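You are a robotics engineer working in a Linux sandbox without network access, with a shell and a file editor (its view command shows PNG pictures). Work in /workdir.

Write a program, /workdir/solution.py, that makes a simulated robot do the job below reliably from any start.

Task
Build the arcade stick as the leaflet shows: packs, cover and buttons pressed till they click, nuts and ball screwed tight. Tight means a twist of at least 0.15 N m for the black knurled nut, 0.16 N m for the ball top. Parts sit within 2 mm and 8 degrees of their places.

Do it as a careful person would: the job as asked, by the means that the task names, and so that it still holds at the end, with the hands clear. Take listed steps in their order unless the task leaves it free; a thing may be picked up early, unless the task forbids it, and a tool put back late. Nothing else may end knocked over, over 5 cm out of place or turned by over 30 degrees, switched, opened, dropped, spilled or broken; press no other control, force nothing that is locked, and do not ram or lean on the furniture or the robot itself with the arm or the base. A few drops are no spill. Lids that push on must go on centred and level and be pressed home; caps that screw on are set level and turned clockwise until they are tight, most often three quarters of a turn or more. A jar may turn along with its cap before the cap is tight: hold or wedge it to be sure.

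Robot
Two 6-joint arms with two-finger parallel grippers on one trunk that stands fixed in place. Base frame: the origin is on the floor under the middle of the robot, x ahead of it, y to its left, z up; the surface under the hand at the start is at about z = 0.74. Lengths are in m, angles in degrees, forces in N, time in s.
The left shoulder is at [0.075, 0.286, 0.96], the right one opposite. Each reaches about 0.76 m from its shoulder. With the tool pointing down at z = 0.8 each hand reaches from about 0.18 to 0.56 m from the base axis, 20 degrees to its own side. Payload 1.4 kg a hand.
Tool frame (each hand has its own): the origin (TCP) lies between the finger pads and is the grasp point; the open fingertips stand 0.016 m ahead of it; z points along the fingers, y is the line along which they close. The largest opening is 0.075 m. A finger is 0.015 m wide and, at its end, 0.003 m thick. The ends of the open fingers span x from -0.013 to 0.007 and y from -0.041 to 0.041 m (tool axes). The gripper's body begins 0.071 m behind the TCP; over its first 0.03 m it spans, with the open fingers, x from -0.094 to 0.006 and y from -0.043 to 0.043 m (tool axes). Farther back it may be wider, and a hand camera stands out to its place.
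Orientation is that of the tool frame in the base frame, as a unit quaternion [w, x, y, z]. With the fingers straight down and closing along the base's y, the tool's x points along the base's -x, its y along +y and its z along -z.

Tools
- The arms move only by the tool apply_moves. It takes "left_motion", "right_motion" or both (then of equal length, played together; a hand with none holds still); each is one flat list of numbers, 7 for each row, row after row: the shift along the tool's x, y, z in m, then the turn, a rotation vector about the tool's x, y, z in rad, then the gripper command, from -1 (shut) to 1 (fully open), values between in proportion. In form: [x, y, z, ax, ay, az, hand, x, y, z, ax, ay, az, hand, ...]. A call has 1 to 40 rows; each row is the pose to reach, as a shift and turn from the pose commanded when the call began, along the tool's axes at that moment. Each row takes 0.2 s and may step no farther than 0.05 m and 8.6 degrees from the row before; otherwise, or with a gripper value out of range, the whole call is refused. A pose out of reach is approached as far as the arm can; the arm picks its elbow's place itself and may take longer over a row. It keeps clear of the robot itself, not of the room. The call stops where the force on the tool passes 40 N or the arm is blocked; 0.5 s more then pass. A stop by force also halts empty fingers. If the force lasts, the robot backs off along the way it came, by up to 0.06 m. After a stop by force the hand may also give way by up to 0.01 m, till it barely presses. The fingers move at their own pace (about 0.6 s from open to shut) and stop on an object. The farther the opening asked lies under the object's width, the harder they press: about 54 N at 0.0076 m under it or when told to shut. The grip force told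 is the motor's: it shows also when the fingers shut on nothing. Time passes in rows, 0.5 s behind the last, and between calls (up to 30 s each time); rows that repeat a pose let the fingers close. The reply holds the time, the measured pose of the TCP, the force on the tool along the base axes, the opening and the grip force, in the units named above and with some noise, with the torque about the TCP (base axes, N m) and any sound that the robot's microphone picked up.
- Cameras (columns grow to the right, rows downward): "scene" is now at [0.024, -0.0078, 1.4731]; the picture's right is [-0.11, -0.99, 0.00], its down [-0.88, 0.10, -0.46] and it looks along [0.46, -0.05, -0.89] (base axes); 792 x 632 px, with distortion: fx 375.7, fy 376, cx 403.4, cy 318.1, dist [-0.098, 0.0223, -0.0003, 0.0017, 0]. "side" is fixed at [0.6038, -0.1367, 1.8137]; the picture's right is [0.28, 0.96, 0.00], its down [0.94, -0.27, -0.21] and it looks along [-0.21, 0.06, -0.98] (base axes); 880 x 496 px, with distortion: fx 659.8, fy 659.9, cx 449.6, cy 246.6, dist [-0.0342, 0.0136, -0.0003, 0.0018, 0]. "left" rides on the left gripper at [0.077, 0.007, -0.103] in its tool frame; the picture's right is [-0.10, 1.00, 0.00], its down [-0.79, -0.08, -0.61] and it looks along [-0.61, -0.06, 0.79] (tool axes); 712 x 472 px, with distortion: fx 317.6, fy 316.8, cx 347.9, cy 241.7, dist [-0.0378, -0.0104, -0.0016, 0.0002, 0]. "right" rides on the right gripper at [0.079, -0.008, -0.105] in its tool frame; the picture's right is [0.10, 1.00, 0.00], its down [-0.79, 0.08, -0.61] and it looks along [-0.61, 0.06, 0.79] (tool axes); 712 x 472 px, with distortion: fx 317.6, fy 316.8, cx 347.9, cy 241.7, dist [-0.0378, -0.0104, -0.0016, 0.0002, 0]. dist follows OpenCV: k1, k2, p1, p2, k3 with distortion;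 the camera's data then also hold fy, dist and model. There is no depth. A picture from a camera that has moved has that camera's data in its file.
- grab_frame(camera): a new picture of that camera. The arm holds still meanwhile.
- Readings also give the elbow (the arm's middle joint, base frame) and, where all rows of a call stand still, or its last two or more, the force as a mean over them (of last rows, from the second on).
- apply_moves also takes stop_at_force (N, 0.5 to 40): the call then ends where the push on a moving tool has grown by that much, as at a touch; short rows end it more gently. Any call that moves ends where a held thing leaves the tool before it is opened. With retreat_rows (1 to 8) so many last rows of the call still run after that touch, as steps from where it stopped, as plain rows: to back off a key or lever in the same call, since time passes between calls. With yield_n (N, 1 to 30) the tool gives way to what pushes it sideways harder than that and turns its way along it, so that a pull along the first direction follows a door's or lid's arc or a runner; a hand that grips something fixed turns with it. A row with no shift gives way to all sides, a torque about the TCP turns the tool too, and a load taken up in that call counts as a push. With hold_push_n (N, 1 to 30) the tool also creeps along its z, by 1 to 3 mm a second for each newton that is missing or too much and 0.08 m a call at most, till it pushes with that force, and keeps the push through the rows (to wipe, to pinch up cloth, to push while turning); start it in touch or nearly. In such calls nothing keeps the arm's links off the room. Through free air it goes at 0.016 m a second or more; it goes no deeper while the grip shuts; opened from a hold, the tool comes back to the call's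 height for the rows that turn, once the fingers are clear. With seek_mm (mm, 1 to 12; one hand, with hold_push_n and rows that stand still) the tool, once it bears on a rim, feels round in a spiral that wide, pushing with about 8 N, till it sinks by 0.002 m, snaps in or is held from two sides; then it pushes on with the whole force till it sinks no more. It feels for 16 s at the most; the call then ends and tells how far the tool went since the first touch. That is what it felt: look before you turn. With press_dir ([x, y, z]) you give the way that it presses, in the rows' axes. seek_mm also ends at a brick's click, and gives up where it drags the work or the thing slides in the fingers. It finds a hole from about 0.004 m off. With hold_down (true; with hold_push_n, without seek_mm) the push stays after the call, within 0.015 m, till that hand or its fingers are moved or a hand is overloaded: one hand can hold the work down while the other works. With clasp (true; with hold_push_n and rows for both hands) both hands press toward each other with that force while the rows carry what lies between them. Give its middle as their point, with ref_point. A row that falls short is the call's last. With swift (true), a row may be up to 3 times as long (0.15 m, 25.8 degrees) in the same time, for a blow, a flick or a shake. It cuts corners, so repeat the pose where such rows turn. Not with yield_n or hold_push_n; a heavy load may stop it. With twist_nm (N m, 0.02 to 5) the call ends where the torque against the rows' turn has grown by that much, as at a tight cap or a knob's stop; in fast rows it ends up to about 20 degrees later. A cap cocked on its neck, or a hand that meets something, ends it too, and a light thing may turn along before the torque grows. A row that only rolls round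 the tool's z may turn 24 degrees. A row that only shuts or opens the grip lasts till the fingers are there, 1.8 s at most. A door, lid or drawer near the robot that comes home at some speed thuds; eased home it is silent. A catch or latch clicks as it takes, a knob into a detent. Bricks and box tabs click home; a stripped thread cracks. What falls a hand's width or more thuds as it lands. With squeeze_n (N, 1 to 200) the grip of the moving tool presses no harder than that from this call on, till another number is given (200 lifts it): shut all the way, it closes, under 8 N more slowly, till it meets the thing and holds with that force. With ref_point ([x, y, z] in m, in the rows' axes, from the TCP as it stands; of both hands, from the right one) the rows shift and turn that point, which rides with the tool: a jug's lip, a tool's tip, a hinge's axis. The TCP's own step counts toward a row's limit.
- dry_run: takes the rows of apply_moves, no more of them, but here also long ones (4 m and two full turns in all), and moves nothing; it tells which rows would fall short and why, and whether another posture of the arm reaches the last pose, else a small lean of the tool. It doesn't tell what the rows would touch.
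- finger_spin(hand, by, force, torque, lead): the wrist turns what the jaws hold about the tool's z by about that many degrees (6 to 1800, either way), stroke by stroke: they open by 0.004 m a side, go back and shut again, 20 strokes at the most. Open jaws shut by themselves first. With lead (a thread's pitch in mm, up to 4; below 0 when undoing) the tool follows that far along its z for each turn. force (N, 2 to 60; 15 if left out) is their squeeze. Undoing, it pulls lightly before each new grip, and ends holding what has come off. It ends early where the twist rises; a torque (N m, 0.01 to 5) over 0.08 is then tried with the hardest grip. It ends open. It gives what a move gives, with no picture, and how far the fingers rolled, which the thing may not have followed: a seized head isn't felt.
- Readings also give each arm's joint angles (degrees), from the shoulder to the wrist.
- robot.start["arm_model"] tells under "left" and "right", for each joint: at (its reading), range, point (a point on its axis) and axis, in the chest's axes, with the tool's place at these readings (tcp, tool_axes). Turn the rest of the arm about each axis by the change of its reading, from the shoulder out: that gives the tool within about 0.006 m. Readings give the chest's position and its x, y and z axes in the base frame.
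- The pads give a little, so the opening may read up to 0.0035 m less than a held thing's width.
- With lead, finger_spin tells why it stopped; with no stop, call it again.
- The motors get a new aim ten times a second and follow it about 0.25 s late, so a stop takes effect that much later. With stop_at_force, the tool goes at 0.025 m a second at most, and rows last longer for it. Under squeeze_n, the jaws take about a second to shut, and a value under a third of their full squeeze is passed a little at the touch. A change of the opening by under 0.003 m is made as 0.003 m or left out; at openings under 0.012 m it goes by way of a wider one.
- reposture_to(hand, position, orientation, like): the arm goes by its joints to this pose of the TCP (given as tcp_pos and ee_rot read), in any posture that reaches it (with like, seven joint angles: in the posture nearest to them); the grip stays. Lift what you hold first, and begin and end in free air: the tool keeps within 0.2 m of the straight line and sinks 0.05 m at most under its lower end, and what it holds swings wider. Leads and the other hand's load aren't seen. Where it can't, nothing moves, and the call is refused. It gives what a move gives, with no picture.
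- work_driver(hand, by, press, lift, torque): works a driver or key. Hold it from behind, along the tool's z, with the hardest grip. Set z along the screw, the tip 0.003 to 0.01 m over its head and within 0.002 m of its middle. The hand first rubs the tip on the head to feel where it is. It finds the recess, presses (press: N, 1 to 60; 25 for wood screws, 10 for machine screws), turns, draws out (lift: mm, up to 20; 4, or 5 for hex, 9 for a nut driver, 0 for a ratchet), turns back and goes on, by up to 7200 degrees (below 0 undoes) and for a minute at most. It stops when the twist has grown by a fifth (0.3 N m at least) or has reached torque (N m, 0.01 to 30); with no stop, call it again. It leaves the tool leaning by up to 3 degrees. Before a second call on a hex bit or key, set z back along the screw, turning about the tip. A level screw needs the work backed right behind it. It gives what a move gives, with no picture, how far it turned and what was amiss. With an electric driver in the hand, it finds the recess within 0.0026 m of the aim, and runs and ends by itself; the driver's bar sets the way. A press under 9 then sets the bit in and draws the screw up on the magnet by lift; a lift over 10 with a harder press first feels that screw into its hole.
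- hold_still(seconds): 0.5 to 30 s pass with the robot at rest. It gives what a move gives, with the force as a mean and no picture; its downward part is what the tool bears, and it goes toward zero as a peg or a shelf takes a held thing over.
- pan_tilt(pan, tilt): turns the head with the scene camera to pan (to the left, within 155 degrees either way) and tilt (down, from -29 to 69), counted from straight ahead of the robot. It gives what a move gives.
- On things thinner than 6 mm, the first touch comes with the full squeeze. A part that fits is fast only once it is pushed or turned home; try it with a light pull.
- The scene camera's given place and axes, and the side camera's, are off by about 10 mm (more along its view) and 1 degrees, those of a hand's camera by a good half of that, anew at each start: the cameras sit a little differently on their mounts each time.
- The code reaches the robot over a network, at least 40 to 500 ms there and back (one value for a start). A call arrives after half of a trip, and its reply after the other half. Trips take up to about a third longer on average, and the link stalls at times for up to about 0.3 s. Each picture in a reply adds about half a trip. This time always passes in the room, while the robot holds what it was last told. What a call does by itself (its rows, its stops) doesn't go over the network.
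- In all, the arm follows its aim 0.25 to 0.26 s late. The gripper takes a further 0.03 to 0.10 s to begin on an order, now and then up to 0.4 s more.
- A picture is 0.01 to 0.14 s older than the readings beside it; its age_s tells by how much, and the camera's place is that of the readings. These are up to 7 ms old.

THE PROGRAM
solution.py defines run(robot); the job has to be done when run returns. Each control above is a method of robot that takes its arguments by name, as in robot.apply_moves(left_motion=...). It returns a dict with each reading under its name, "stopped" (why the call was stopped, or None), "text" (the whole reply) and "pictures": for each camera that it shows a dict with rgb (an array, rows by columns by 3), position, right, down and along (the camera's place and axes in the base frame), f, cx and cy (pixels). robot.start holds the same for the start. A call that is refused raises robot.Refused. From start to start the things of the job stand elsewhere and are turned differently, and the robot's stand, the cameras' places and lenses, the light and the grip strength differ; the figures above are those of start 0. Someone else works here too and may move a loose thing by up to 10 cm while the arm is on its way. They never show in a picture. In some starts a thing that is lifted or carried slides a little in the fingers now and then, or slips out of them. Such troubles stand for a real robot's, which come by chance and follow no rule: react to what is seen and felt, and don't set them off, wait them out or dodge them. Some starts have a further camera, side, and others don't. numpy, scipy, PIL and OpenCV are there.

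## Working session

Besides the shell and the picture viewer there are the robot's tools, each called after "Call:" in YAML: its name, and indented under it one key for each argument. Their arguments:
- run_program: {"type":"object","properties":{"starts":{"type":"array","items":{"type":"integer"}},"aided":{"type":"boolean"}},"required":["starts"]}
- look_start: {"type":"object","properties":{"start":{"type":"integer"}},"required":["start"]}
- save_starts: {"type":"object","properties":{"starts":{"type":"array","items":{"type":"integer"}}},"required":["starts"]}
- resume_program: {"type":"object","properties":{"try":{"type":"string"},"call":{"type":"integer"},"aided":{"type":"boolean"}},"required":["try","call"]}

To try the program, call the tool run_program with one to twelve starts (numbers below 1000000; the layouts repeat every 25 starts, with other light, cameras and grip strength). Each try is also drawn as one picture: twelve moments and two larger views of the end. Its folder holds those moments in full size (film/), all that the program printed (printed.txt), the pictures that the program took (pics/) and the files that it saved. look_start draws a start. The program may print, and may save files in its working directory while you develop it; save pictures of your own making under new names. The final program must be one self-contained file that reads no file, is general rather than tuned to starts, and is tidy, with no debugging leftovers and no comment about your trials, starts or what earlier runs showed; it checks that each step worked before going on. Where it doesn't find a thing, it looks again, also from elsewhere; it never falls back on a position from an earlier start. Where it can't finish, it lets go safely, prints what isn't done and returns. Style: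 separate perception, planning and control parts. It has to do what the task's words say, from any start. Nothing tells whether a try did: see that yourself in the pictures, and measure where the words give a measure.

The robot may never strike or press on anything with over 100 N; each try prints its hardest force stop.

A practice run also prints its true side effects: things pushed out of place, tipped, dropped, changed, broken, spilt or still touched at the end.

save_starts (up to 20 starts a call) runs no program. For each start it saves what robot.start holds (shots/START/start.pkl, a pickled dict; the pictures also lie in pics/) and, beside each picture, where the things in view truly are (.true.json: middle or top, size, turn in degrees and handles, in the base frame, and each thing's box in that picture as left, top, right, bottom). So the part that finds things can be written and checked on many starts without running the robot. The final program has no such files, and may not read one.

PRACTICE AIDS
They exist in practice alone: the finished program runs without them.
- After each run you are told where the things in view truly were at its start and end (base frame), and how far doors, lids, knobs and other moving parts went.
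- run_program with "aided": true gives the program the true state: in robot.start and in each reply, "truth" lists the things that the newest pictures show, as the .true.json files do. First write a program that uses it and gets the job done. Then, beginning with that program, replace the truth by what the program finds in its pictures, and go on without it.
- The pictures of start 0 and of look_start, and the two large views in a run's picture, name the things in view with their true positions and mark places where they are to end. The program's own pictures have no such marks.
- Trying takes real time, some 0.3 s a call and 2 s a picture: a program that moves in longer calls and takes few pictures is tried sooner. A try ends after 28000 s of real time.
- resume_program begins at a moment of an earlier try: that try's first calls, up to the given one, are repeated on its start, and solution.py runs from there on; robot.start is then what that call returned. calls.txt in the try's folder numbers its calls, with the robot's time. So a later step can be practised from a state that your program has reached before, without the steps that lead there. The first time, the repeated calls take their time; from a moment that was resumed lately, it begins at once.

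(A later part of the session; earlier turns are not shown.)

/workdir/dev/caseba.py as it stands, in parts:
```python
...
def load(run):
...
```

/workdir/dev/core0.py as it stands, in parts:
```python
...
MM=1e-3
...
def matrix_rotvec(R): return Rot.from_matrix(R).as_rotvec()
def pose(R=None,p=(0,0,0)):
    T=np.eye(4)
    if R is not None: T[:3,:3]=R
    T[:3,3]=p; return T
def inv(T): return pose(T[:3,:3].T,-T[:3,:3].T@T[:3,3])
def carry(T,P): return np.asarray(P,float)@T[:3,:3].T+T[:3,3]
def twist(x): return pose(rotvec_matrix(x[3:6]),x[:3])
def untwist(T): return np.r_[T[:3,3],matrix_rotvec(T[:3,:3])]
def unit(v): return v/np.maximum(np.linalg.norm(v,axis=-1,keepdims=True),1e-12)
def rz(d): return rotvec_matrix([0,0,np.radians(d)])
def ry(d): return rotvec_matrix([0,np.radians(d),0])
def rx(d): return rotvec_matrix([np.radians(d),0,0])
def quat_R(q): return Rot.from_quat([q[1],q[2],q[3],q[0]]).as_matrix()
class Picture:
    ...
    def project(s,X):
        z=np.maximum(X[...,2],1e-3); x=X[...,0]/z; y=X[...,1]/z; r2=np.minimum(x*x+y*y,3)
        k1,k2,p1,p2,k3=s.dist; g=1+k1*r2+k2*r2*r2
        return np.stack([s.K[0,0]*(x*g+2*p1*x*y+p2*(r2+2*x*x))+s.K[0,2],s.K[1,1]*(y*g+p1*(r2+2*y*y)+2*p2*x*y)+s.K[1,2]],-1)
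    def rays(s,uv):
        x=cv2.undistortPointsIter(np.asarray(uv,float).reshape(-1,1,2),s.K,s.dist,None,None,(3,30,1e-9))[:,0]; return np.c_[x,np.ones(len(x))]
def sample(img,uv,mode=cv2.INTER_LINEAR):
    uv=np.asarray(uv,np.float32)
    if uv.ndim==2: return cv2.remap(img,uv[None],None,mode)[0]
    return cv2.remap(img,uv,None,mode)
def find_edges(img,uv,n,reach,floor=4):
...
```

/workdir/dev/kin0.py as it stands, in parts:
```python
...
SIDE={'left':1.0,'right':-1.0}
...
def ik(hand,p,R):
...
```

View /workdir/v/a.png

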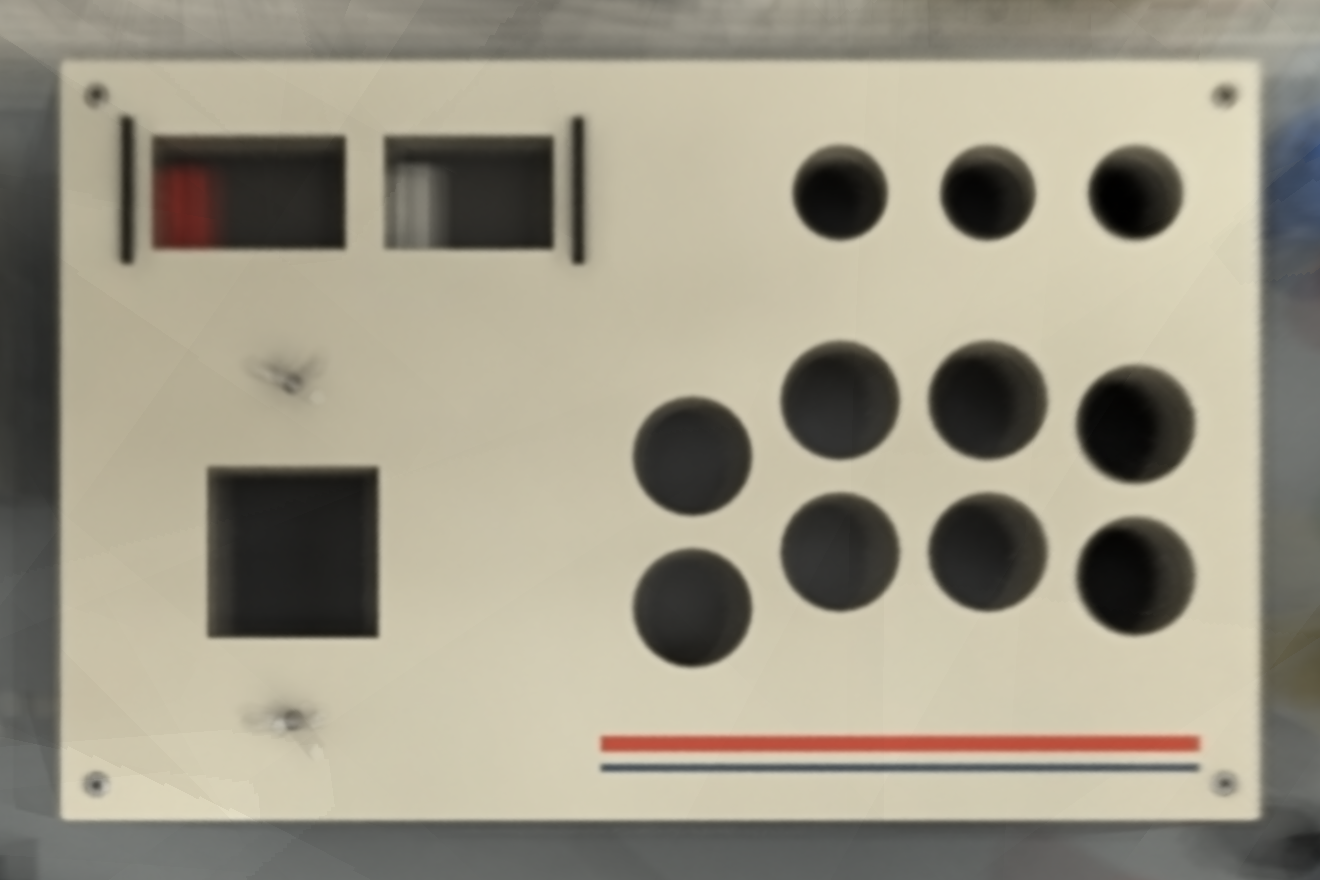

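```bash
cd /workdir; cat > dev/kinfit.py <<'EOF'
exec(open('dev/core0.py').read()); exec(open('dev/kin0.py').read())
g,D=pickle.load(open('dev/cal.pkl','rb')); D=[d for d in D if d['good']/d['vis']>.8]
OFF={0:(0,0),9:(0,.1),20:(.1,.15),4:(.1,0)}
def chain(hand,q,dl=np.zeros(6)):
    s=SIDE[hand]; O=[];A=[]
    R=rz(-s*q[0]); p=np.array([0.06,0.3*s,0.96]); O.append(p);A.append(-s*R[:,2]); p=p+R@[0.02,0,0]
    O.append(p);A.append(R[:,1]); R=R@ry(q[1]); p=p+R@[0,0,0.264+dl[0]]
    O.append(p);A.append(R[:,1]); R=R@ry(q[2]-90); p=p+R@[0.245+dl[1],0,0.06]
    O.append(p);A.append(R[:,1]); R=R@ry(q[3]); p=p+R@[0.074+dl[2],0,0]
    O.append(p);A.append(s*R[:,2]); R=R@rz(s*(q[4]-90)); p=p+R@[0.1663,0,0]
    O.append(p-R@[0.08,0,0]);A.append(-s*R[:,0]); R=R@rx(-s*q[5])@np.array([[0,0,1.],[0,1,0],[-1,0,0]])
    return pose(R,p+0.044*R[:,0]),np.array(O),np.array(A)
def torque(hand,q):
    T,O,A=chain(hand,q)
    M=[(1,(O[1]+O[2])/2,1.2),(2,(O[2]+O[3])/2,1.0),(3,O[4],0.45),(4,O[5],0.35),(5,carry(T,[-0.03,0,-0.095]),0.7)]
    return np.array([sum(A[j]@np.cross(c-O[j],[0,0,-9.81*m]) for k,c,m in M if k>=j) for j in range(6)])
for d in D:
    l=d['last']; h=d['hand']; d['tcp']=pose(quat_R(l[h+'_ee_rot']),l[h+'_tcp_pos'])
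MT={}
for s in OFF:
    for h in SIDE:
        ds=[d for d in D if d['start']==s and d['hand']==h]
        X=[inv(d['tcp'])@d['told'] for d in ds]; M=X[0]@twist(np.mean([untwist(inv(X[0])@x) for x in X],0)); MT[s,h]=M
        for d in ds:
            T=d['told']@inv(M); d['q']=ik(h,T[:3,3],T[:3,:3]); d['tau']=torque(h,d['q']); d['dir']=np.sign(d['qc']-d['q0'])
def fit(s,use,verbose=True):
    ds=[d for d in D if d['start']==s]
    SG=dict(off=[2]*6,mnt=[4]*3+[.7]*3,sag=[.3,.3,.3,1,1,1],back=[.3]*6,gb=[.3]*6,base=[2,2,2,.3,.3,.3],sin=[.5]*6,cos=[.5]*6,gain=[.01]*6,len=[1]*6)
    sg=np.concatenate([np.array(SG[k],float) for k in use]); n=len(sg)
    def unpack(x,h):
        v=x[4+(h=='right')*n:][:n]*sg; P={k:np.zeros(6) for k in SG}
        for i,k in enumerate(use): P[k]=v[6*i:6*i+6]
        return P
    def errs(x):
        C=pose(rz(x[3]),np.array([.40+OFF[s][0],-.09+OFF[s][1],.79])+x[:3]*MM); E=[]
        for d in ds:
            P=unpack(x,d['hand']); q=d['q']; u=np.array([MM]*3+[np.pi/180]*3)
            qt=q+P['off']+P['sag']*d['tau']+P['back']*d['dir']+P['gb']*np.tanh(d['tau']/0.05)+P['sin']*np.sin(np.radians(q))+P['cos']*np.cos(np.radians(q))+P['gain']*(q-[30,30,80,60,90,0])
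            B=pose(None,[.06,.3*SIDE[d['hand']],.9]); Tt=B@twist(P['base']*u)@inv(B)@chain(d['hand'],qt,P['len']*MM)[0]@twist(P['mnt']*u)
            To=C@inv(d['T'])@inv(MT[s,d['hand']])
            E.append(np.r_[(Tt[:3,3]-To[:3,3])/MM,np.degrees(matrix_rotvec(Tt[:3,:3]@To[:3,:3].T))])
        return np.array(E)
    f=lambda x:np.r_[(errs(x)/[.4,.4,.4,.1,.1,.1]).ravel(),x[4:],x[:4]*.01]
    x=np.zeros(4+2*n)
    for it in range(3):
        r=f(x); J=np.array([(f(x+e*1e-4)-r)/1e-4 for e in np.eye(len(x))]).T; x-=np.linalg.lstsq(J,r,rcond=None)[0]
    E=errs(x); print(s,use,'rms',np.sqrt((E**2).mean(0)),'case',x[:4])
    if verbose:
        for h in SIDE: print('    ',h,' '.join(f'{k}{np.round(v,2)}' for k,v in unpack(x,h).items() if k in use))
    return E,ds
if __name__=='__main__':
  for use in (['off','mnt'],['off','mnt','sag'],['off','mnt','sag','back'],['off','mnt','sag','gb'],['off','mnt','sag','back','gb','base','sin','cos','gain','len']):
    for s in OFF: fit(s,use,len(use)==4 or (len(use)>4 and s==0))
EOF
time python3 dev/kinfit.py
```

```text
0 ['off', 'mnt'] rms [1.09  1.112 0.968 0.234 0.236 0.184] case [ 2.629 -5.882  7.295 -0.555]
9 ['off', 'mnt'] rms [0.804 0.849 1.213 0.164 0.165 0.175] case [  3.31  -13.055  12.917  -2.398]
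20 ['off', 'mnt'] rms [0.745 1.435 1.359 0.3   0.191 0.165] case [-2.622 -4.609 11.171 -0.906]
4 ['off', 'mnt'] rms [1.782 1.579 2.418 0.333 0.399 0.153] case [ 1.273 12.555  8.584  1.291]
0 ['off', 'mnt', 'sag'] rms [1.045 1.015 0.771 0.203 0.176 0.176] case [ 3.641 -6.522  3.597 -0.588]
9 ['off', 'mnt', 'sag'] rms [0.741 0.737 1.089 0.125 0.151 0.162] case [  1.641 -12.171  13.327  -2.285]
20 ['off', 'mnt', 'sag'] rms [0.785 1.347 1.281 0.274 0.176 0.157] case [-2.368 -5.12  10.965 -0.982]
4 ['off', 'mnt', 'sag'] rms [1.697 1.506 2.297 0.302 0.356 0.145] case [-0.405 14.99  11.757  1.536]
0 ['off', 'mnt', 'sag', 'back'] rms [0.69  0.445 0.709 0.181 0.157 0.147] case [ 5.761 -4.548  4.135 -0.351]
     left off[ 1.13  1.58 -3.92 -1.29  1.69 -0.38] mnt[ 11.03  -5.76 -12.17   1.32  -0.2    0.18] sag[ 0.   -0.03  0.6   0.17  0.56 -0.36] back[-0.15 -0.06 -0.06  0.    0.05  0.01]
     right off[ 0.47  1.42 -1.27 -1.4   2.63 -1.4 ] mnt[  3.31  -0.67 -10.54  -0.2   -0.06  -0.16] sag[ 0.   -0.1   0.3   0.28 -0.09 -0.4 ] back[-0.22  0.05 -0.03 -0.01 -0.08 -0.03]
9 ['off', 'mnt', 'sag', 'back'] rms [0.654 0.5   1.036 0.125 0.138 0.094] case [  2.913 -12.666  13.24   -2.334]
     left off[ 2.18 -1.29  0.27 -2.42  0.57  1.9 ] mnt[-3.29 -3.29 -0.31  0.01 -0.09 -0.16] sag[ 0.    0.07 -0.03  0.09  0.07  0.95] back[-0.12 -0.01 -0.05 -0.02 -0.09 -0.07]
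     right off[-3.85 -0.34 -0.88  2.89 -3.49 -0.42] mnt[-2.52  4.46  0.15  0.06  0.03 -0.16] sag[ 0.    0.09  0.17  0.32 -0.06  0.17] back[-0.14 -0.09 -0.03 -0.01 -0.05 -0.04]
20 ['off', 'mnt', 'sag', 'back'] rms [0.493 0.737 1.116 0.218 0.165 0.143] case [-1.018 -6.566 10.814 -1.126]
     left off[ 1.78  0.59 -2.99  0.36  1.86 -1.92] mnt[ 8.29 -4.69 -6.6   0.3  -0.71  0.35] sag[-0.   -0.    0.38 -0.13 -1.19  1.38] back[-0.15 -0.1   0.02 -0.05 -0.23 -0.01]
     right off[-0.83 -0.11 -0.93  2.59  0.71  0.6 ] mnt[ 6.64 -0.06 -8.5   0.2  -0.01  0.07] sag[ 0.    0.08  0.09  0.3  -0.88  2.1 ] back[-0.17 -0.14 -0.1  -0.04 -0.22  0.06]
4 ['off', 'mnt', 'sag', 'back'] rms [1.424 1.223 2.273 0.304 0.344 0.11 ] case [ 0.207 14.319 12.225  1.463]
     left off[-1.76 -0.37  2.8   4.08  0.72 -1.18] mnt[-5.85  2.02  0.45 -0.71 -0.43  0.1 ] sag[ 0.    0.14 -0.83  0.73 -0.59 -0.23] back[-0.17 -0.    0.   -0.06 -0.1  -0.06]
     right off[ 1.63 -0.26 -0.62 -0.31  0.26  4.14] mnt[ 0.64  5.89 -2.86  0.13  0.41  0.37] sag[ 0.    0.03 -0.02  0.33  0.1  -0.19] back[-0.14 -0.    0.03 -0.04 -0.02 -0.06]
0 ['off', 'mnt', 'sag', 'gb'] rms [1.032 1.035 0.77  0.2   0.172 0.176] case [ 3.569 -6.448  3.813 -0.59 ]
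     left off[ 1.45  1.43 -4.16 -1.05  1.73 -0.34] mnt[ 11.49  -5.83 -10.38   1.33  -0.19   0.18] sag[-0.   -0.03  0.63  0.11  0.03 -0.02] gb[-0.    0.03 -0.09  0.04  0.05  0.04]
     right off[ 0.36  0.02  0.32 -1.6   2.62 -1.29] mnt[  3.15  -0.97 -10.05  -0.19  -0.05  -0.14] sag[ 0.   -0.    0.15  0.06  0.19  0.06] gb[-0.    0.    0.01  0.12  0.    0.1 ]
9 ['off', 'mnt', 'sag', 'gb'] rms [0.695 0.731 1.083 0.125 0.148 0.156] case [  1.525 -12.175  13.396  -2.298]
     left off[ 2.24 -1.92  0.84 -2.43  0.6   2.  ] mnt[-2.94 -3.18  0.16  0.04 -0.08 -0.17] sag[ 0.    0.11 -0.08  0.24  0.03  0.27] gb[-0.   -0.04  0.02 -0.02  0.06  0.26]
     right off[-3.72 -0.29 -0.24  2.76 -3.46 -0.29] mnt[-2.11  4.37 -0.13  0.02  0.05 -0.14] sag[-0.    0.07  0.09  0.1  -0.14  0.12] gb[ 0.   -0.01 -0.01  0.14  0.05  0.22]
20 ['off', 'mnt', 'sag', 'gb'] rms [0.742 1.283 1.282 0.264 0.177 0.154] case [-2.235 -5.198 10.685 -0.984]
     left off[ 1.68  0.06 -2.39  0.29  1.84 -1.88] mnt[ 8.23 -4.75 -5.25  0.32 -0.75  0.34] sag[-0.   -0.    0.39 -0.24 -1.87  0.11] gb[ 0.    0.   -0.05  0.1   0.33  0.14]
     right off[-0.67  0.41 -1.59  2.64  0.68  0.64] mnt[ 7.04  0.03 -6.4   0.19  0.03  0.08] sag[-0.    0.02  0.16  0.33  0.53  0.17] gb[ 0.    0.01 -0.04  0.3  -0.2   0.25]
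4 ['off', 'mnt', 'sag', 'gb'] rms [1.718 1.459 2.299 0.29  0.36  0.138] case [-0.452 14.967 11.69   1.532]
     left off[-1.77 -0.68  3.47  3.77  0.73 -1.14] mnt[-5.38  2.3   1.23 -0.73 -0.44  0.09] sag[ 0.    0.15 -0.91  1.01  0.21  0.05] gb[-0.   -0.02  0.08  0.08 -0.16  0.13]
     right off[ 1.73 -0.26 -0.26 -0.5   0.28  4.19] mnt[ 0.85  5.8  -2.68  0.1   0.44  0.38] sag[-0.    0.02 -0.05  0.11 -0.16 -0.01] gb[ 0.   -0.01 -0.01  0.19  0.04  0.05]
0 ['off', 'mnt', 'sag', 'back', 'gb', 'base', 'sin', 'cos', 'gain', 'len'] rms [0.275 0.214 0.205 0.053 0.067 0.033] case [ 3.142 -4.015 10.821 -0.339]
     left off[ 0.35  0.02 -0.97 -0.65  0.8  -0.73] mnt[ 11.    -5.6  -12.92   1.32  -0.28   0.22] sag[-0.    0.07  0.12 -0.08  0.02 -0.01] back[-0.13 -0.05 -0.03 -0.   -0.06 -0.03] gb[ 0.    0.   -0.02  0.11  0.02  0.01] base[-0.01 -4.03 -0.35  0.33 -0.93 -0.01] sin[ 0.16 -0.03  0.04  0.04  0.03 -0.18] cos[ 0.14 -0.06 -0.04  0.21  0.1   0.02] gain[ 0.  0. -0. -0. -0.  0.] len[-0.07  0.41 -0.45 -0.   -0.    0.  ]
     right off[ 0.29  0.78 -0.04 -0.4   2.27 -1.75] mnt[  3.01  -0.89 -10.43  -0.22  -0.09  -0.19] sag[-0.   -0.03  0.03  0.1  -0.17 -0.01] back[-0.16 -0.02  0.01 -0.04 -0.08 -0.05] gb[ 0.    0.02 -0.    0.14 -0.01  0.02] base[ 0.01  4.03  0.34  0.05 -0.7   0.01] sin[-0.1   0.15 -0.08  0.08  0.08  0.07] cos[-0.2  -0.12  0.07 -0.01  0.2   0.06] gain[ 0.  0. -0.  0. -0. -0.] len[-0.88  0.6  -1.26  0.   -0.    0.  ]
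9 ['off', 'mnt', 'sag', 'back', 'gb', 'base', 'sin', 'cos', 'gain', 'len'] rms [0.253 0.186 0.251 0.037 0.058 0.025] case [  0.919 -12.84   10.658  -2.378]
20 ['off', 'mnt', 'sag', 'back', 'gb', 'base', 'sin', 'cos', 'gain', 'len'] rms [0.336 0.452 0.334 0.087 0.106 0.044] case [-4.315 -6.508 12.131 -1.114]
4 ['off', 'mnt', 'sag', 'back', 'gb', 'base', 'sin', 'cos', 'gain', 'len'] rms [0.993 0.907 1.753 0.203 0.253 0.116] case [-0.533 14.856  8.23   1.47 ]
real	0m44.397s
user	0m39.213s
sys	0m0.253s
```

```bash
cd /workdir; cat > /tmp/t.py <<'EOF'
__name__='x'
exec(open('dev/kinfit.py').read())
for s in (4,20):
    E,ds=fit(s,['off','mnt','sag','back','base'],False)
    for e,d in zip(E,ds):
        if np.abs(e[:3]).max()>1.5: print(d['hand'],e.round(1),d['q'].round(),d['good'],d['vis'],np.sqrt(np.diag(np.linalg.inv(d['H'])))[3:]*57.3*.2, (d['q']-np.array(d['last'][d['hand']+'_joint angles'])[[0,1,3,4,5,6]]).round(1))
for use in (['off','mnt','back','base'],['off','mnt','back','base','sag'],['off','mnt','back','base','len'],['off','mnt','back','base','sin','cos']):
    for s in (0,9): fit(s,use,len(use)==5 and 'sag' in use)
EOF
python3 /tmp/t.py
```

```text
4 ['off', 'mnt', 'sag', 'back', 'base'] rms [1.384 1.232 2.209 0.296 0.313 0.115] case [-0.567 15.157 14.229  1.372]
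left [ 0.7 -2.3  4.2 -0.5 -0.2  0. ] [ 40.  18.  99.  39.  90. -71.] 348 351 [0.017 0.027 0.012] [-0.  -0.2  0.4 -0.1 -0.1 -0. ]
left [ 0.1  0.5 -3.6 -0.1  0.1 -0. ] [22. 50. 47. 70. 83. 17.] 436 439 [0.014 0.022 0.011] [-0.1 -0.   0.2 -0.1  0.  -0. ]
left [-1.1  0.8 -2.5  0.1  0.3 -0.1] [28. 51. 40. 82. 76. 45.] 491 492 [0.019 0.026 0.01 ] [-0.1 -0.3  0.6 -0.4 -0.1 -0.1]
left [ 1.4 -1.   2.4 -0.4 -0.2  0.3] [44. 48. 47. 56. 72.  7.] 394 396 [0.018 0.026 0.015] [ 0.  -0.2  0.4 -0.2  0.  -0. ]
left [-0.3 -0.3 -1.6 -0.   0.1  0. ] [35. 50. 47. 69. 73. 72.] 438 439 [0.019 0.029 0.011] [-0.1 -0.2  0.3 -0.2 -0.  -0.1]
left [-0.1 -2.   1.2 -0.2 -0.1 -0.2] [ 56.  49.  56.  68. 103. -14.] 368 371 [0.018 0.024 0.013] [-0.  -0.4  0.6 -0.2  0.  -0.1]
left [ 0.6 -0.4  2.9 -0.4 -0.  -0. ] [ 41.  32.  71.  54.  91. -70.] 413 414 [0.019 0.041 0.011] [-0.  -0.3  0.6 -0.2 -0.1 -0.1]
left [ 0.5 -0.2  3.4  0.1 -0.3 -0. ] [ 30.  10. 103.  52.  89.  62.] 404 406 [0.021 0.02  0.016] [-0.2  0.   0.1 -0.1 -0.1 -0.1]
left [ 3.1  0.5  1.6 -0.4 -0.7 -0.1] [18. 58. 39. 66. 73. 98.] 127 127 [0.099 0.056 0.017] [-0.1 -0.2  0.1 -0.  -0.  -0.2]
left [ 1.7 -1.2  0.7 -0.3  0.   0.2] [ 45.  56.  32.  58.  87. -41.] 357 357 [0.027 0.03  0.015] [ 0.  -0.7  1.3 -0.6 -0.   0. ]
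left [-6.3  5.5 -8.8  1.2  1.4  0.1] [ 46.  24.  81.  49.  85. -13.] 452 455 [0.019 0.026 0.016] [ 0.  -0.2  0.4 -0.2 -0.  -0. ]
20 ['off', 'mnt', 'sag', 'back', 'base'] rms [0.353 0.523 0.37  0.098 0.111 0.067] case [-3.91  -5.408 13.828 -1.026]
right [ 0.5 -1.7 -0.6  0.3  0.1 -0.2] [ 52.  44.  47.  77. 101. -66.] 400 400 [0.03  0.048 0.01 ] [-0.  -0.2  0.5 -0.2 -0.1 -0.1]
0 ['off', 'mnt', 'back', 'base'] rms [0.405 0.351 0.33  0.104 0.104 0.053] case [ 3.378 -3.967 11.855 -0.34 ]
9 ['off', 'mnt', 'back', 'base'] rms [0.338 0.281 0.372 0.078 0.073 0.042] case [  1.938 -12.512  11.874  -2.367]
0 ['off', 'mnt', 'back', 'base', 'sag'] rms [0.295 0.247 0.223 0.068 0.085 0.044] case [ 3.14  -3.955 10.283 -0.328]
     left off[ 0.56  0.28 -0.88 -0.83  0.79 -0.7 ] mnt[ 10.99  -5.48 -13.38   1.29  -0.27   0.21] sag[-0.    0.05  0.13  0.33  0.29  0.13] back[-0.13 -0.04 -0.02 -0.02 -0.08 -0.02] base[-0.05 -3.95  0.26  0.35 -0.96 -0.01]
     right off[ 0.09  0.37 -0.01 -0.36  2.38 -1.71] mnt[  3.18  -0.8  -10.82  -0.24  -0.05  -0.19] sag[ 0.    0.02 -0.    0.47  0.38 -0.27] back[-0.16 -0.02 -0.01 -0.01 -0.08 -0.04] base[ 0.04  3.95 -0.26  0.06 -0.7   0.  ]
9 ['off', 'mnt', 'back', 'base', 'sag'] rms [0.319 0.216 0.266 0.041 0.07  0.038] case [  1.243 -12.286  11.781  -2.327]
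     left off[ 2.27 -0.52  0.01 -2.69  0.13  2.15] mnt[-3.39 -3.24  0.64  0.   -0.09 -0.19] sag[0.   0.05 0.03 0.08 0.34 0.59] back[-0.14 -0.02 -0.02 -0.03 -0.08 -0.05] base[-0.56  3.05  0.78  0.18 -0.59 -0.05]
     right off[-3.57  0.27 -0.04  2.79 -4.36 -0.14] mnt[-2.57  3.72  0.66  0.17  0.06 -0.1 ] sag[-0.    0.05  0.01  0.3   0.2   0.18] back[-0.15 -0.05 -0.01 -0.04 -0.09 -0.03] base[ 0.56 -3.04 -0.79 -0.6  -0.75 -0.08]
0 ['off', 'mnt', 'back', 'base', 'len'] rms [0.319 0.245 0.273 0.103 0.102 0.052] case [ 3.53  -4.005 13.562 -0.337]
9 ['off', 'mnt', 'back', 'base', 'len'] rms [0.296 0.204 0.322 0.08  0.074 0.041] case [  1.429 -12.548  12.035  -2.372]
0 ['off', 'mnt', 'back', 'base', 'sin', 'cos'] rms [0.304 0.237 0.265 0.073 0.085 0.041] case [ 2.525 -3.147 12.768 -0.259]
9 ['off', 'mnt', 'back', 'base', 'sin', 'cos'] rms [0.262 0.204 0.284 0.051 0.066 0.034] case [  0.761 -13.064  11.865  -2.415]
```

```bash
cd /workdir; cat > dev/fingba.py <<'EOF'
exec(open('dev/core0.py').read())
L=pickle.load(open('runs/004_start0/log.pkl','rb'))
def mount(told,l,h): return inv(pose(quat_R(l[h+'_ee_rot']),l[h+'_tcp_pos']))@told
p0=Picture(L[25][2]['pictures']['left']); M0=mount(p0.told,L[25][3],'left')
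picks={ # finger A (y<0) at widths 75, 38, 0
 'tipo':[(281.5,218),(318,215),(359,211.5)],'k1':[(257.5,255),(302.5,250),(348,245.5)],'k2':[(177.5,338),(229,337.5),(290,334.5)],'base':[(167.5,357.5),(222.5,356.5),(286,356.5)],
 'tipi':[(286,218),(323,215),(363,211.5)],'i1':[(290,232),(326,230),None],'i2':[(291.5,275),(327,275),None],'i3':[(289,394),(327,392),None]}
def tri(M,obs,sg):
    f=lambda v:np.concatenate([p0.project(carry(inv(M),np.array([v[0],sg*(v[1]+w/2),v[2]])))-o for o,w in zip(obs,(0.075,0.038,0)) if o is not None])
    r=least_squares(f,[0,0,0]); return r.x,r.fun
M=M0@pose(None,(0.0,0,-0.0105))
tipB=[(444,206),(405,208.5),(364,211)]; tipA=[(284,218),(320.5,215),(360.5,211.5)]
f=lambda x:np.r_[tri(M0@twist(x),tipA,-1)[0]-[0,.0015,.016],tri(M0@twist(x),tipB,1)[0]-[0,.0015,.016],x[3:]*.05]
r=least_squares(f,np.zeros(6),diff_step=None,x_scale=1e-3,jac=lambda x:np.array([(f(x+e*1e-4)-f(x))/1e-4 for e in np.eye(6)]).T); print(r.x*1000,r.fun*1000); M=M0@twist(r.x)
V={k:tri(M,o,-1)[0] for k,o in picks.items()}
for k in V: print(k,V[k]*1000,tri(M,picks[k],-1)[1])
names=list(V); G=np.array([V[k] for k in names]); G[5:,1]=0
for k in (5,6,7):
    d=M[:3,:3]@p0.rays([picks[names[k]][0]])[0]; t=(-0.0375-M[1,3])/d[1]; X=M[:3,3]+t*d; print(names[k],X*1000); G[k]=[X[0],0,X[2]]
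SEG=[(0,1,8,0,1,1),(1,2,16,0,1,1),(2,3,4,0,1,1),(4,5,3,0.2,1,-1),(5,6,8,0,1,-1),(6,7,10,0,.6,-1),(0,4,1,0,1,-1)]
def fpts(G,w):
    P=[];Tg=[]
    for sg in (-1,1):
        for a,b,n,t0,t1,side in SEG:
            t=t0+(t1-t0)*(np.arange(n)+.5)/n; X=G[a]+np.outer(t,G[b]-G[a]); X[:,1]+=w/2
            P.append(X*[1,sg,1]); Tg.append(np.tile(unit(G[b]-G[a])*[1,sg,1],(n,1))*side*sg)
    return np.vstack(P),np.vstack(Tg)
def meas(p,T,G,reach):
    P,Tg=fpts(G,p.w); uv=p.project(carry(T,P)); t=unit(p.project(carry(T,P+Tg*1e-4))-uv); n=t[:,::-1]*[1,-1]
    off,s=find_edges(p.grey,uv,n,reach,4); return uv+n*off[:,None],n,s>0
def coarse(p,M,G):
    best=(-1,); lg=np.log(p.grey+20); gx=cv2.Sobel(cv2.GaussianBlur(lg,(0,0),2),cv2.CV_32F,1,0)/8; gy=cv2.Sobel(cv2.GaussianBlur(lg,(0,0),2),cv2.CV_32F,0,1)/8
    P,Tg=fpts(G,p.w); T=inv(M); X=carry(T,P); uv=p.project(X); t=unit(p.project(carry(T,P+Tg*1e-4))-uv); n=t[:,::-1]*[1,-1]
    D=np.stack(np.meshgrid(np.arange(-9,9.1,1),np.arange(-9,9.1,1),np.arange(-20,20.1,2.5)),-1).reshape(-1,3)*MM
    U=p.project(X[None]+D[:,None]); S=np.clip(sample(gx,U)*n[:,0]+sample(gy,U)*n[:,1],-.02,.12).mean(1)
    return pose(None,D[S.argmax()])@T
groups=[]
def mk(pic,rgb,w):
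    p=Picture(dict(pic,rgb=rgb)); p.w=w; p.colour=None; return p
for h,op,oth in (('left',range(24),range(24,28)),('right',range(28,41),range(41,45))):
    pic=L[op[0]][2]['pictures'][h]; ps=[mk(pic,np.percentile([L[i][2]['pictures'][h]['rgb'] for i in op],80,axis=0),0.075)]
    ps+=[mk(pic,L[i][2]['pictures'][h]['rgb'],L[i][3][h+'_gripper_width']) for i in oth[:3]]
    groups.append([h,mount(ps[0].told,L[op[0]][3],h),ps])
for s in range(25):
    st=pickle.load(open(f'shots/{s}/start.pkl','rb'))
    for h in ('left','right'):
        p=mk(st['pictures'][h],st['pictures'][h]['rgb'],0.075); groups.append([h,mount(p.told,st,h),[p]])
Ts=[coarse(g[2][0],g[1],G) for g in groups]
SIG=np.array([.003,.003,.006,.008,.008,.008]); G0=G.copy()
for reach in (6,5,4,3,2,2,2):
    n=G.size; A=np.eye(n)/0.003**2; b=A@(G-G0).ravel(); keep=[]
    for gi,(h,M,ps) in enumerate(groups):
        ms=[meas(p,Ts[gi],G,reach) for p in ps]; ok=np.concatenate([m[2] for m in ms])
        f=lambda T,G:np.concatenate([((p.project(carry(T,fpts(G,p.w)[0]))-m[0])*m[1]).sum(1) for p,m in zip(ps,ms)])
        for it in range(3):
            T=Ts[gi]; r=f(T,G); J=np.array([(f(twist(d*1e-6)@T,G)-r)/1e-6 for d in np.eye(6)]).T; w=ok/(1+(r/(0.2*reach))**2)/0.5**2
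            pr=untwist(T@M); H=J.T@(J*w[:,None])+np.diag(1/SIG**2); gr=J.T@(w*r)+pr/SIG**2
            if it<2: Ts[gi]=twist(-np.linalg.solve(H,gr))@T
        keep.append(((ok&(abs(r)<.8)).mean(),np.median(abs(r[ok]))))
        if keep[-1][0]<.4: continue
        Jg=np.array([(f(T,G+d.reshape(-1,3)*1e-6)-r)/1e-6 for d in np.eye(n)]).T; C=Jg.T@(J*w[:,None]); Hi=np.linalg.inv(H)
        A+=Jg.T@(Jg*w[:,None])-C@Hi@C.T; b+=Jg.T@(w*r)-C@Hi@gr
    G=G-np.linalg.solve(A,b).reshape(-1,3); print(reach,np.percentile(keep,[5,25,50],axis=0).ravel())
print(dict(zip(names,(G*1000).round(2).tolist())))
E=np.array([untwist(inv(g[1])@inv(T)) for T,g in zip(Ts,groups)])*([1000]*3+[57.3]*3)
print(E[:4]); print('mean',E[2::2].mean(0),E[3::2].mean(0),'sd',E.std(0),'max',abs(E).max(0))
for gi in (0,1): print(untwist(inv(Ts[gi])@inv(groups[gi][1]))*([1000]*3+[57.3]*3))
o=[]
for gi,k in ((0,0),(0,2),(1,0),(9,0)):
    p=groups[gi][2][k]; im=cv2.resize((255*(p.rgb/255.)**.6).astype(np.uint8)[180:400,130:630,::-1],None,fx=2,fy=2)
    for u in p.project(carry(Ts[gi],fpts(G,p.w)[0])): cv2.circle(im,(int(round((u[0]-130)*2+.5)),int(round((u[1]-180)*2+.5))),1,(0,0,255),-1)
    o.append(im)
cv2.imwrite('v/a.png',np.vstack([np.hstack(o[:2]),np.hstack(o[2:])]))
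EOF
time python3 dev/fingba.py
```

```text
[ -5.558   2.067 -10.814  -1.293 -15.528  -1.669] [-0.184 -0.523  0.476  0.184 -0.523 -0.476 -0.065 -0.776 -0.083]
tipo [ 1.039  1.693 14.703] [-0.461  0.     0.88  -0.122 -0.421  0.121]
k1 [  2.545   6.012 -13.304] [ 0.231 -1.568 -0.644  0.223  0.414  1.308]
k2 [  0.981  24.246 -52.902] [-0.922  0.979  1.764 -0.652 -0.861 -0.297]
base [  0.921  24.254 -60.111] [-0.632  1.254  1.254  0.57  -0.653 -1.751]
tipi [ 0.163 -0.271 15.756] [-0.21  -0.027  0.392 -0.123 -0.182  0.148]
i1 [-9.719  0.055 17.36 ] [ 0.032  0.408 -0.032 -0.404]
i2 [-29.136   1.643   5.557] [ 0.077  1.175 -0.078 -1.163]
i3 [-64.777   3.983 -38.816] [-0.011 -0.395  0.014  0.39 ]
i1 [ -9.429 -37.5    17.31 ]
i2 [-24.423 -37.5     1.383]
i3 [-51.93  -37.5   -45.476]
6 [0.701 0.235 0.768 0.278 0.835 0.323]
5 [0.181 0.432 0.23  0.626 0.26  0.793]
4 [0.552 0.217 0.657 0.274 0.73  0.352]
3 [0.076 0.53  0.138 0.709 0.215 0.939]
2 [0.372 0.164 0.56  0.216 0.64  0.272]
2 [0.08  0.297 0.12  0.54  0.2   0.761]
2 [0.365 0.118 0.458 0.161 0.53  0.212]
{'tipo': [3.92, 2.77, 17.95], 'k1': [5.19, 7.12, -10.68], 'k2': [7.93, 22.65, -53.51], 'base': [7.13, 23.6, -60.84], 'tipi': [3.43, 0.13, 17.42], 'i1': [-6.85, 0.21, 17.66], 'i2': [-19.63, 0.12, 3.11], 'i3': [-55.22, 1.87, -42.07]}
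[[ -6.897   4.739 -14.569   0.712  -0.597  -0.756]
 [ -1.94    8.387  -7.043   0.282   0.548  -0.065]
 [ -5.524   3.016 -15.155   0.316  -0.87   -0.552]
 [ -0.591   7.627  -7.107   0.237   0.174   0.253]]
mean [ 0.322  2.936  1.95   0.032 -0.309 -0.02 ] [ 0.195  4.244  1.44   0.032  0.229 -0.022] sd [2.866 3.755 7.01  0.425 0.472 0.299] max [ 7.555 12.225 19.475  1.032  1.263  0.756]
[  7.225  -7.629 -13.493   0.862   0.798  -0.233]
[ -1.848  -0.524 -10.317  -0.364   0.318  -0.389]
real	0m10.209s
user	0m9.767s
sys	0m0.700s
```

View /workdir/v/a.png

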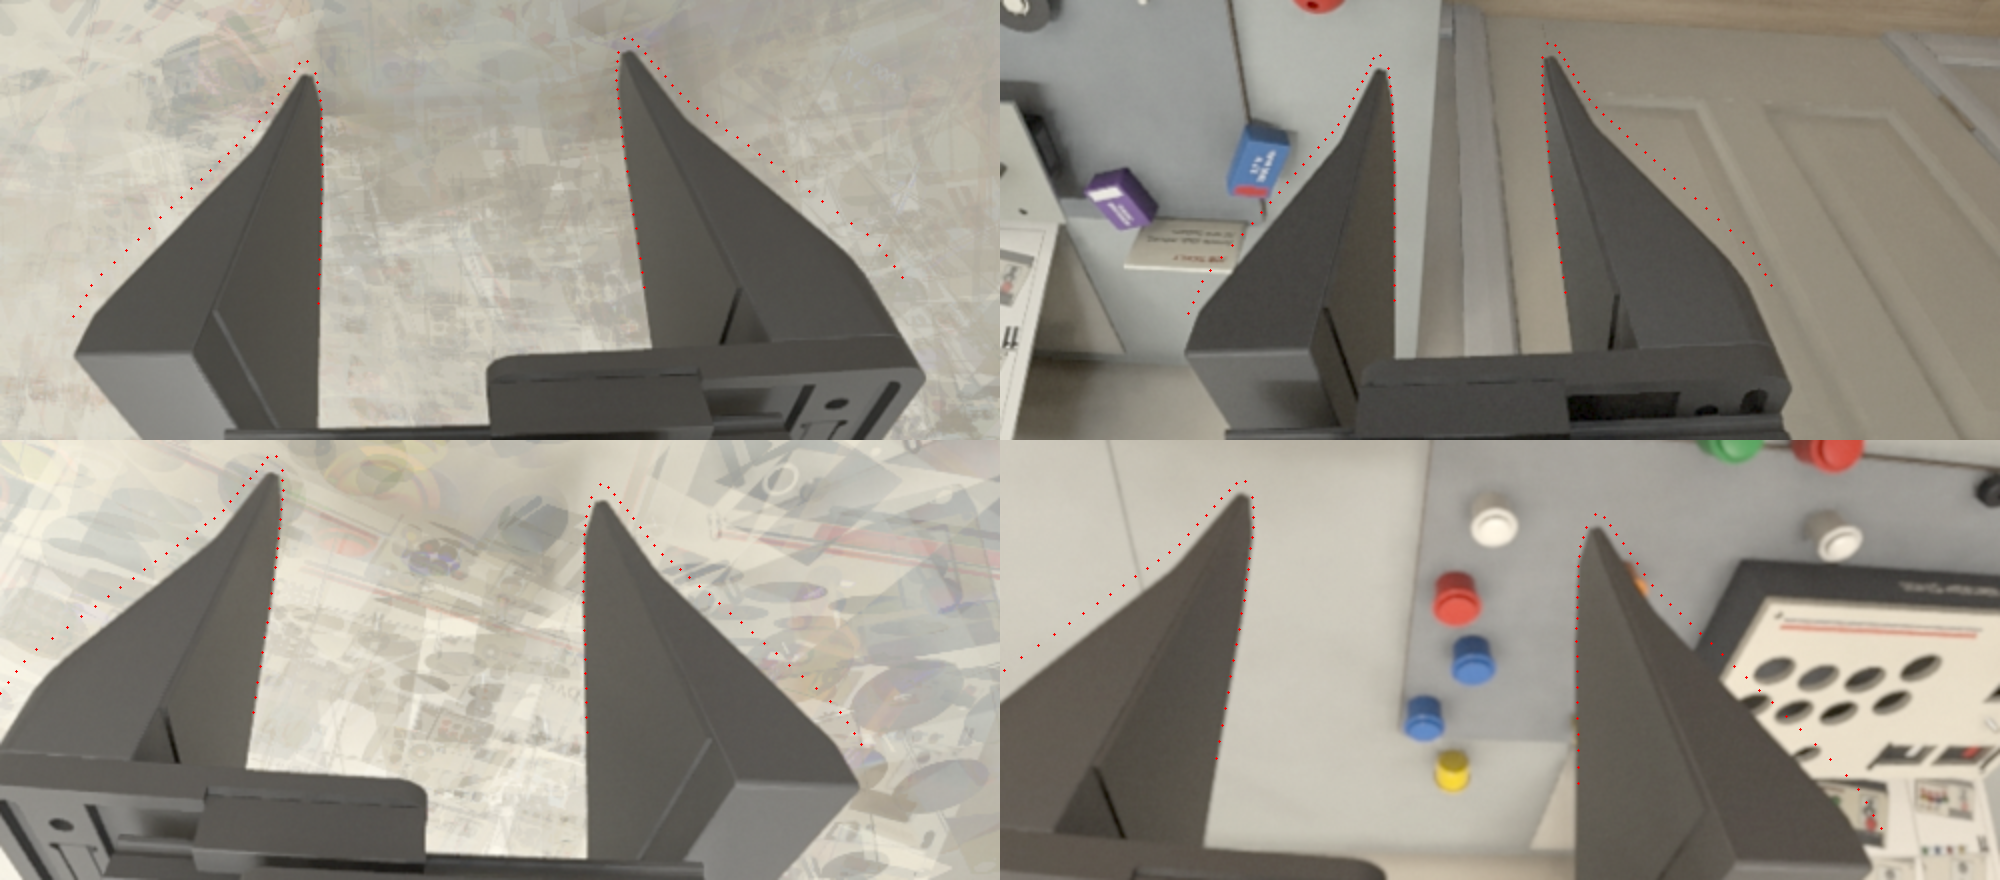

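```bash
cd /workdir; python3 - <<'EOF'
s=open('dev/fingba.py').read()
s=s.replace("keep=[]\n","keep=[]; back=[]\n")
s=s.replace("b+=Jg.T@(w*r)-C@Hi@gr\n","b+=Jg.T@(w*r)-C@Hi@gr; back.append((gi,Hi,gr,C))\n")
s=s.replace("    G=G-np.linalg.solve(A,b).reshape(-1,3); print","    dg=-np.linalg.solve(A,b); G=G+dg.reshape(-1,3)\n    for gi,Hi,gr,C in back: Ts[gi]=twist(-Hi@(gr+C.T@dg))@Ts[gi]\n    print")
s=s.replace("(6,5,4,3,2,2,2)","(6,5,4,3,3,2,2,2,2)").replace("np.eye(n)/0.003**2","np.eye(n)/0.01**2")
open('dev/fingba.py','w').write(s)
EOF
time python3 dev/fingba.py | tail -16
```

```text
5 [0.776 0.084 0.82  0.109 0.86  0.123]
4 [0.766 0.079 0.827 0.098 0.86  0.107]
3 [0.78  0.066 0.837 0.076 0.86  0.086]
3 [0.79  0.069 0.847 0.078 0.88  0.091]
2 [0.781 0.059 0.84  0.069 0.865 0.078]
2 [0.796 0.056 0.86  0.065 0.885 0.072]
2 [0.78  0.056 0.857 0.067 0.87  0.074]
2 [0.79  0.057 0.86  0.066 0.88  0.075]
{'tipo': [4.95, 2.79, 17.01], 'k1': [5.09, 7.62, -10.45], 'k2': [5.68, 24.68, -52.93], 'base': [8.49, 21.98, -64.38], 'tipi': [4.93, 0.06, 16.75], 'i1': [-5.99, 0.1, 16.78], 'i2': [-18.61, 0.08, 2.64], 'i3': [-56.72, 2.57, -40.39]}
[[ -5.617  -1.66  -15.139  -0.227  -1.169  -0.693]
 [ -0.577   3.435  -7.387   0.137   0.198   0.044]
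 [ -5.703  -2.119 -15.56   -0.234  -0.938  -0.716]
 [ -0.327   3.044  -7.673  -0.027   0.184   0.127]]
mean [-0.957 -0.768  1.106 -0.034  0.046 -0.031] [ 0.959  0.953  0.555  0.021  0.06  -0.017] sd [3.131 3.668 6.924 0.327 0.307 0.29 ] max [ 8.804  8.759 18.855  0.813  1.169  0.716]
[ 10.941  -7.259 -11.318   1.364  -0.095   0.169]
[ 2.041 -0.34  -7.752 -0.169  0.154 -0.087]
real	0m13.963s
user	0m13.605s
sys	0m0.687s
```

View /workdir/v/a.png

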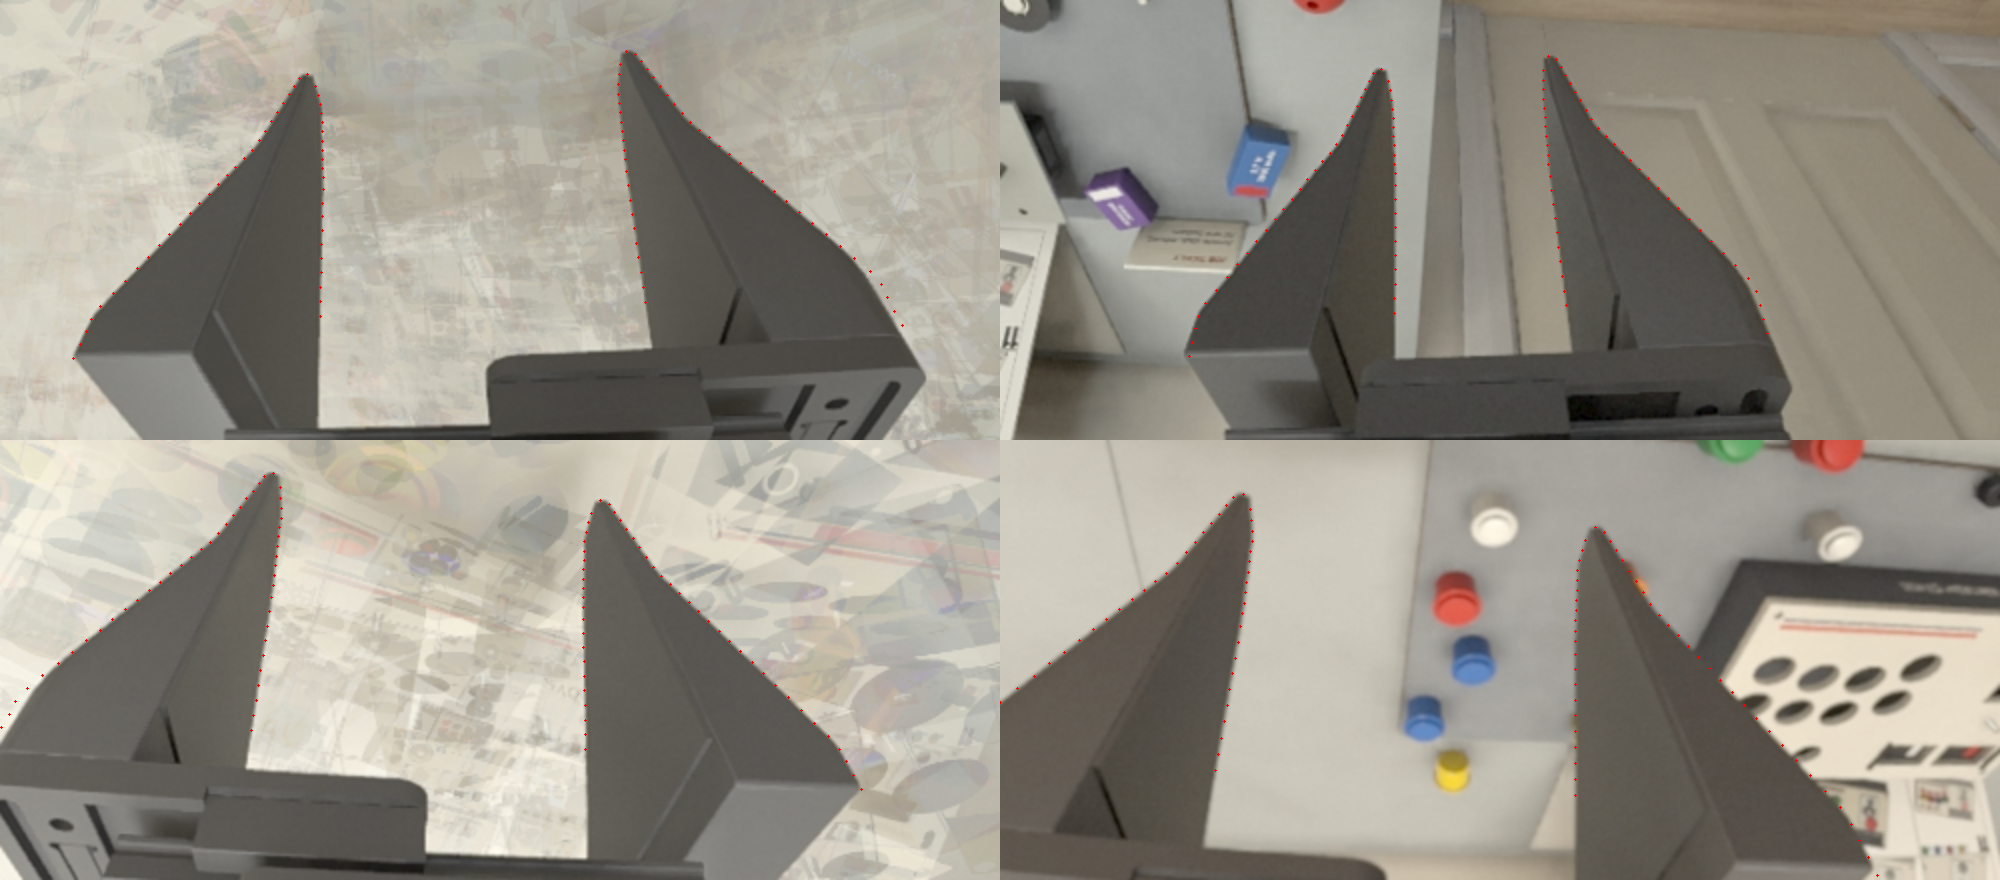

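```bash
cd /workdir; cat > /tmp/t.py <<'EOF'
__name__='x'
exec(open('dev/kinfit.py').read())
for s in OFF:
  for h in SIDE:
    X=[];Y=[];G=[];S=[]
    for d in D:
        if d['start']!=s or d['hand']!=h: continue
        l=d['last']; q=np.array(l[h+'_joint angles'])[[0,1,3,4,5,6]]; T,O,A=chain(h,q)
        J=np.vstack([np.cross(A,T[:3,3]-O).T,A.T]); tau=J.T@np.r_[l[h+'_wrist_force'],l[h+'_ft_torque']]
        X.append(np.radians(q-d['qc'])); Y.append(tau); G.append(d['tau']); S.append(d['dir'])
    X,Y,G,S=map(np.array,(X,Y,G,S))
    k=(X*Y).sum(0)/(X*X).sum(0)
    print(s,h,'k',k.round(1),'res',(Y-k*X).std(0).round(2),'band',np.degrees(-np.median(X*S,0)).round(2),'mean',np.degrees((X+np.median(-X*S,0)*S).mean(0)).round(2))
EOF
python3 /tmp/t.py
```

```text
0 left k [ 18.5  -4.   53.4 -29.8  -1.2   1.5] res [0.25 0.39 0.39 0.51 0.1  0.09] band [0.22 0.85 0.42 0.19 0.48 0.37] mean [-0.01  0.28 -0.12  0.13  0.06  0.01]
0 right k [ 18.2  -9.8  26.  -25.2   7.6   0. ] res [0.25 0.17 0.58 0.39 0.09 0.06] band [0.2  0.71 0.52 0.57 0.54 0.33] mean [ 0.04  0.06 -0.14  0.17 -0.01  0.06]
9 left k [44.1 -7.3 52.5  0.1 -0.2  5.2] res [0.21 0.25 0.36 0.45 0.07 0.06] band [0.17 0.7  0.56 0.59 0.49 0.51] mean [-0.02  0.19  0.05  0.   -0.08 -0.08]
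9 right k [ 10.9 -16.4  59.1 -12.3   3.4   2.1] res [0.25 0.27 0.54 0.55 0.11 0.08] band [0.25 0.68 0.26 0.55 0.53 0.53] mean [ 0.    0.08 -0.05  0.06  0.05  0.04]
20 left k [13.  -0.2 28.6 10.6  0.3  4.8] res [0.34 0.28 0.51 0.45 0.12 0.09] band [0.2  0.52 0.31 0.31 0.47 0.32] mean [ 0.04  0.01  0.09 -0.05  0.03  0.09]
20 right k [ 27.4 -25.4  66.9 -46.6   4.7   8.4] res [0.3  0.37 0.63 0.81 0.08 0.14] band [0.23 0.88 0.43 0.51 0.58 0.39] mean [ 0.02 -0.04  0.24 -0.13  0.05  0.07]
4 left k [ 51.  -21.2  26.7 -29.2  -0.9  14.8] res [0.4  0.58 0.97 0.77 0.09 0.13] band [0.28 0.9  0.26 0.43 0.37 0.33] mean [ 0.02  0.18 -0.22  0.25  0.05 -0.01]
4 right k [  0.5 -16.4  50.7 -10.2   1.5   1.4] res [0.3  0.25 0.47 0.58 0.06 0.08] band [0.13 0.8  0.48 0.57 0.39 0.34] mean [ 0.02 -0.06  0.16 -0.07 -0.07 -0.02]
```

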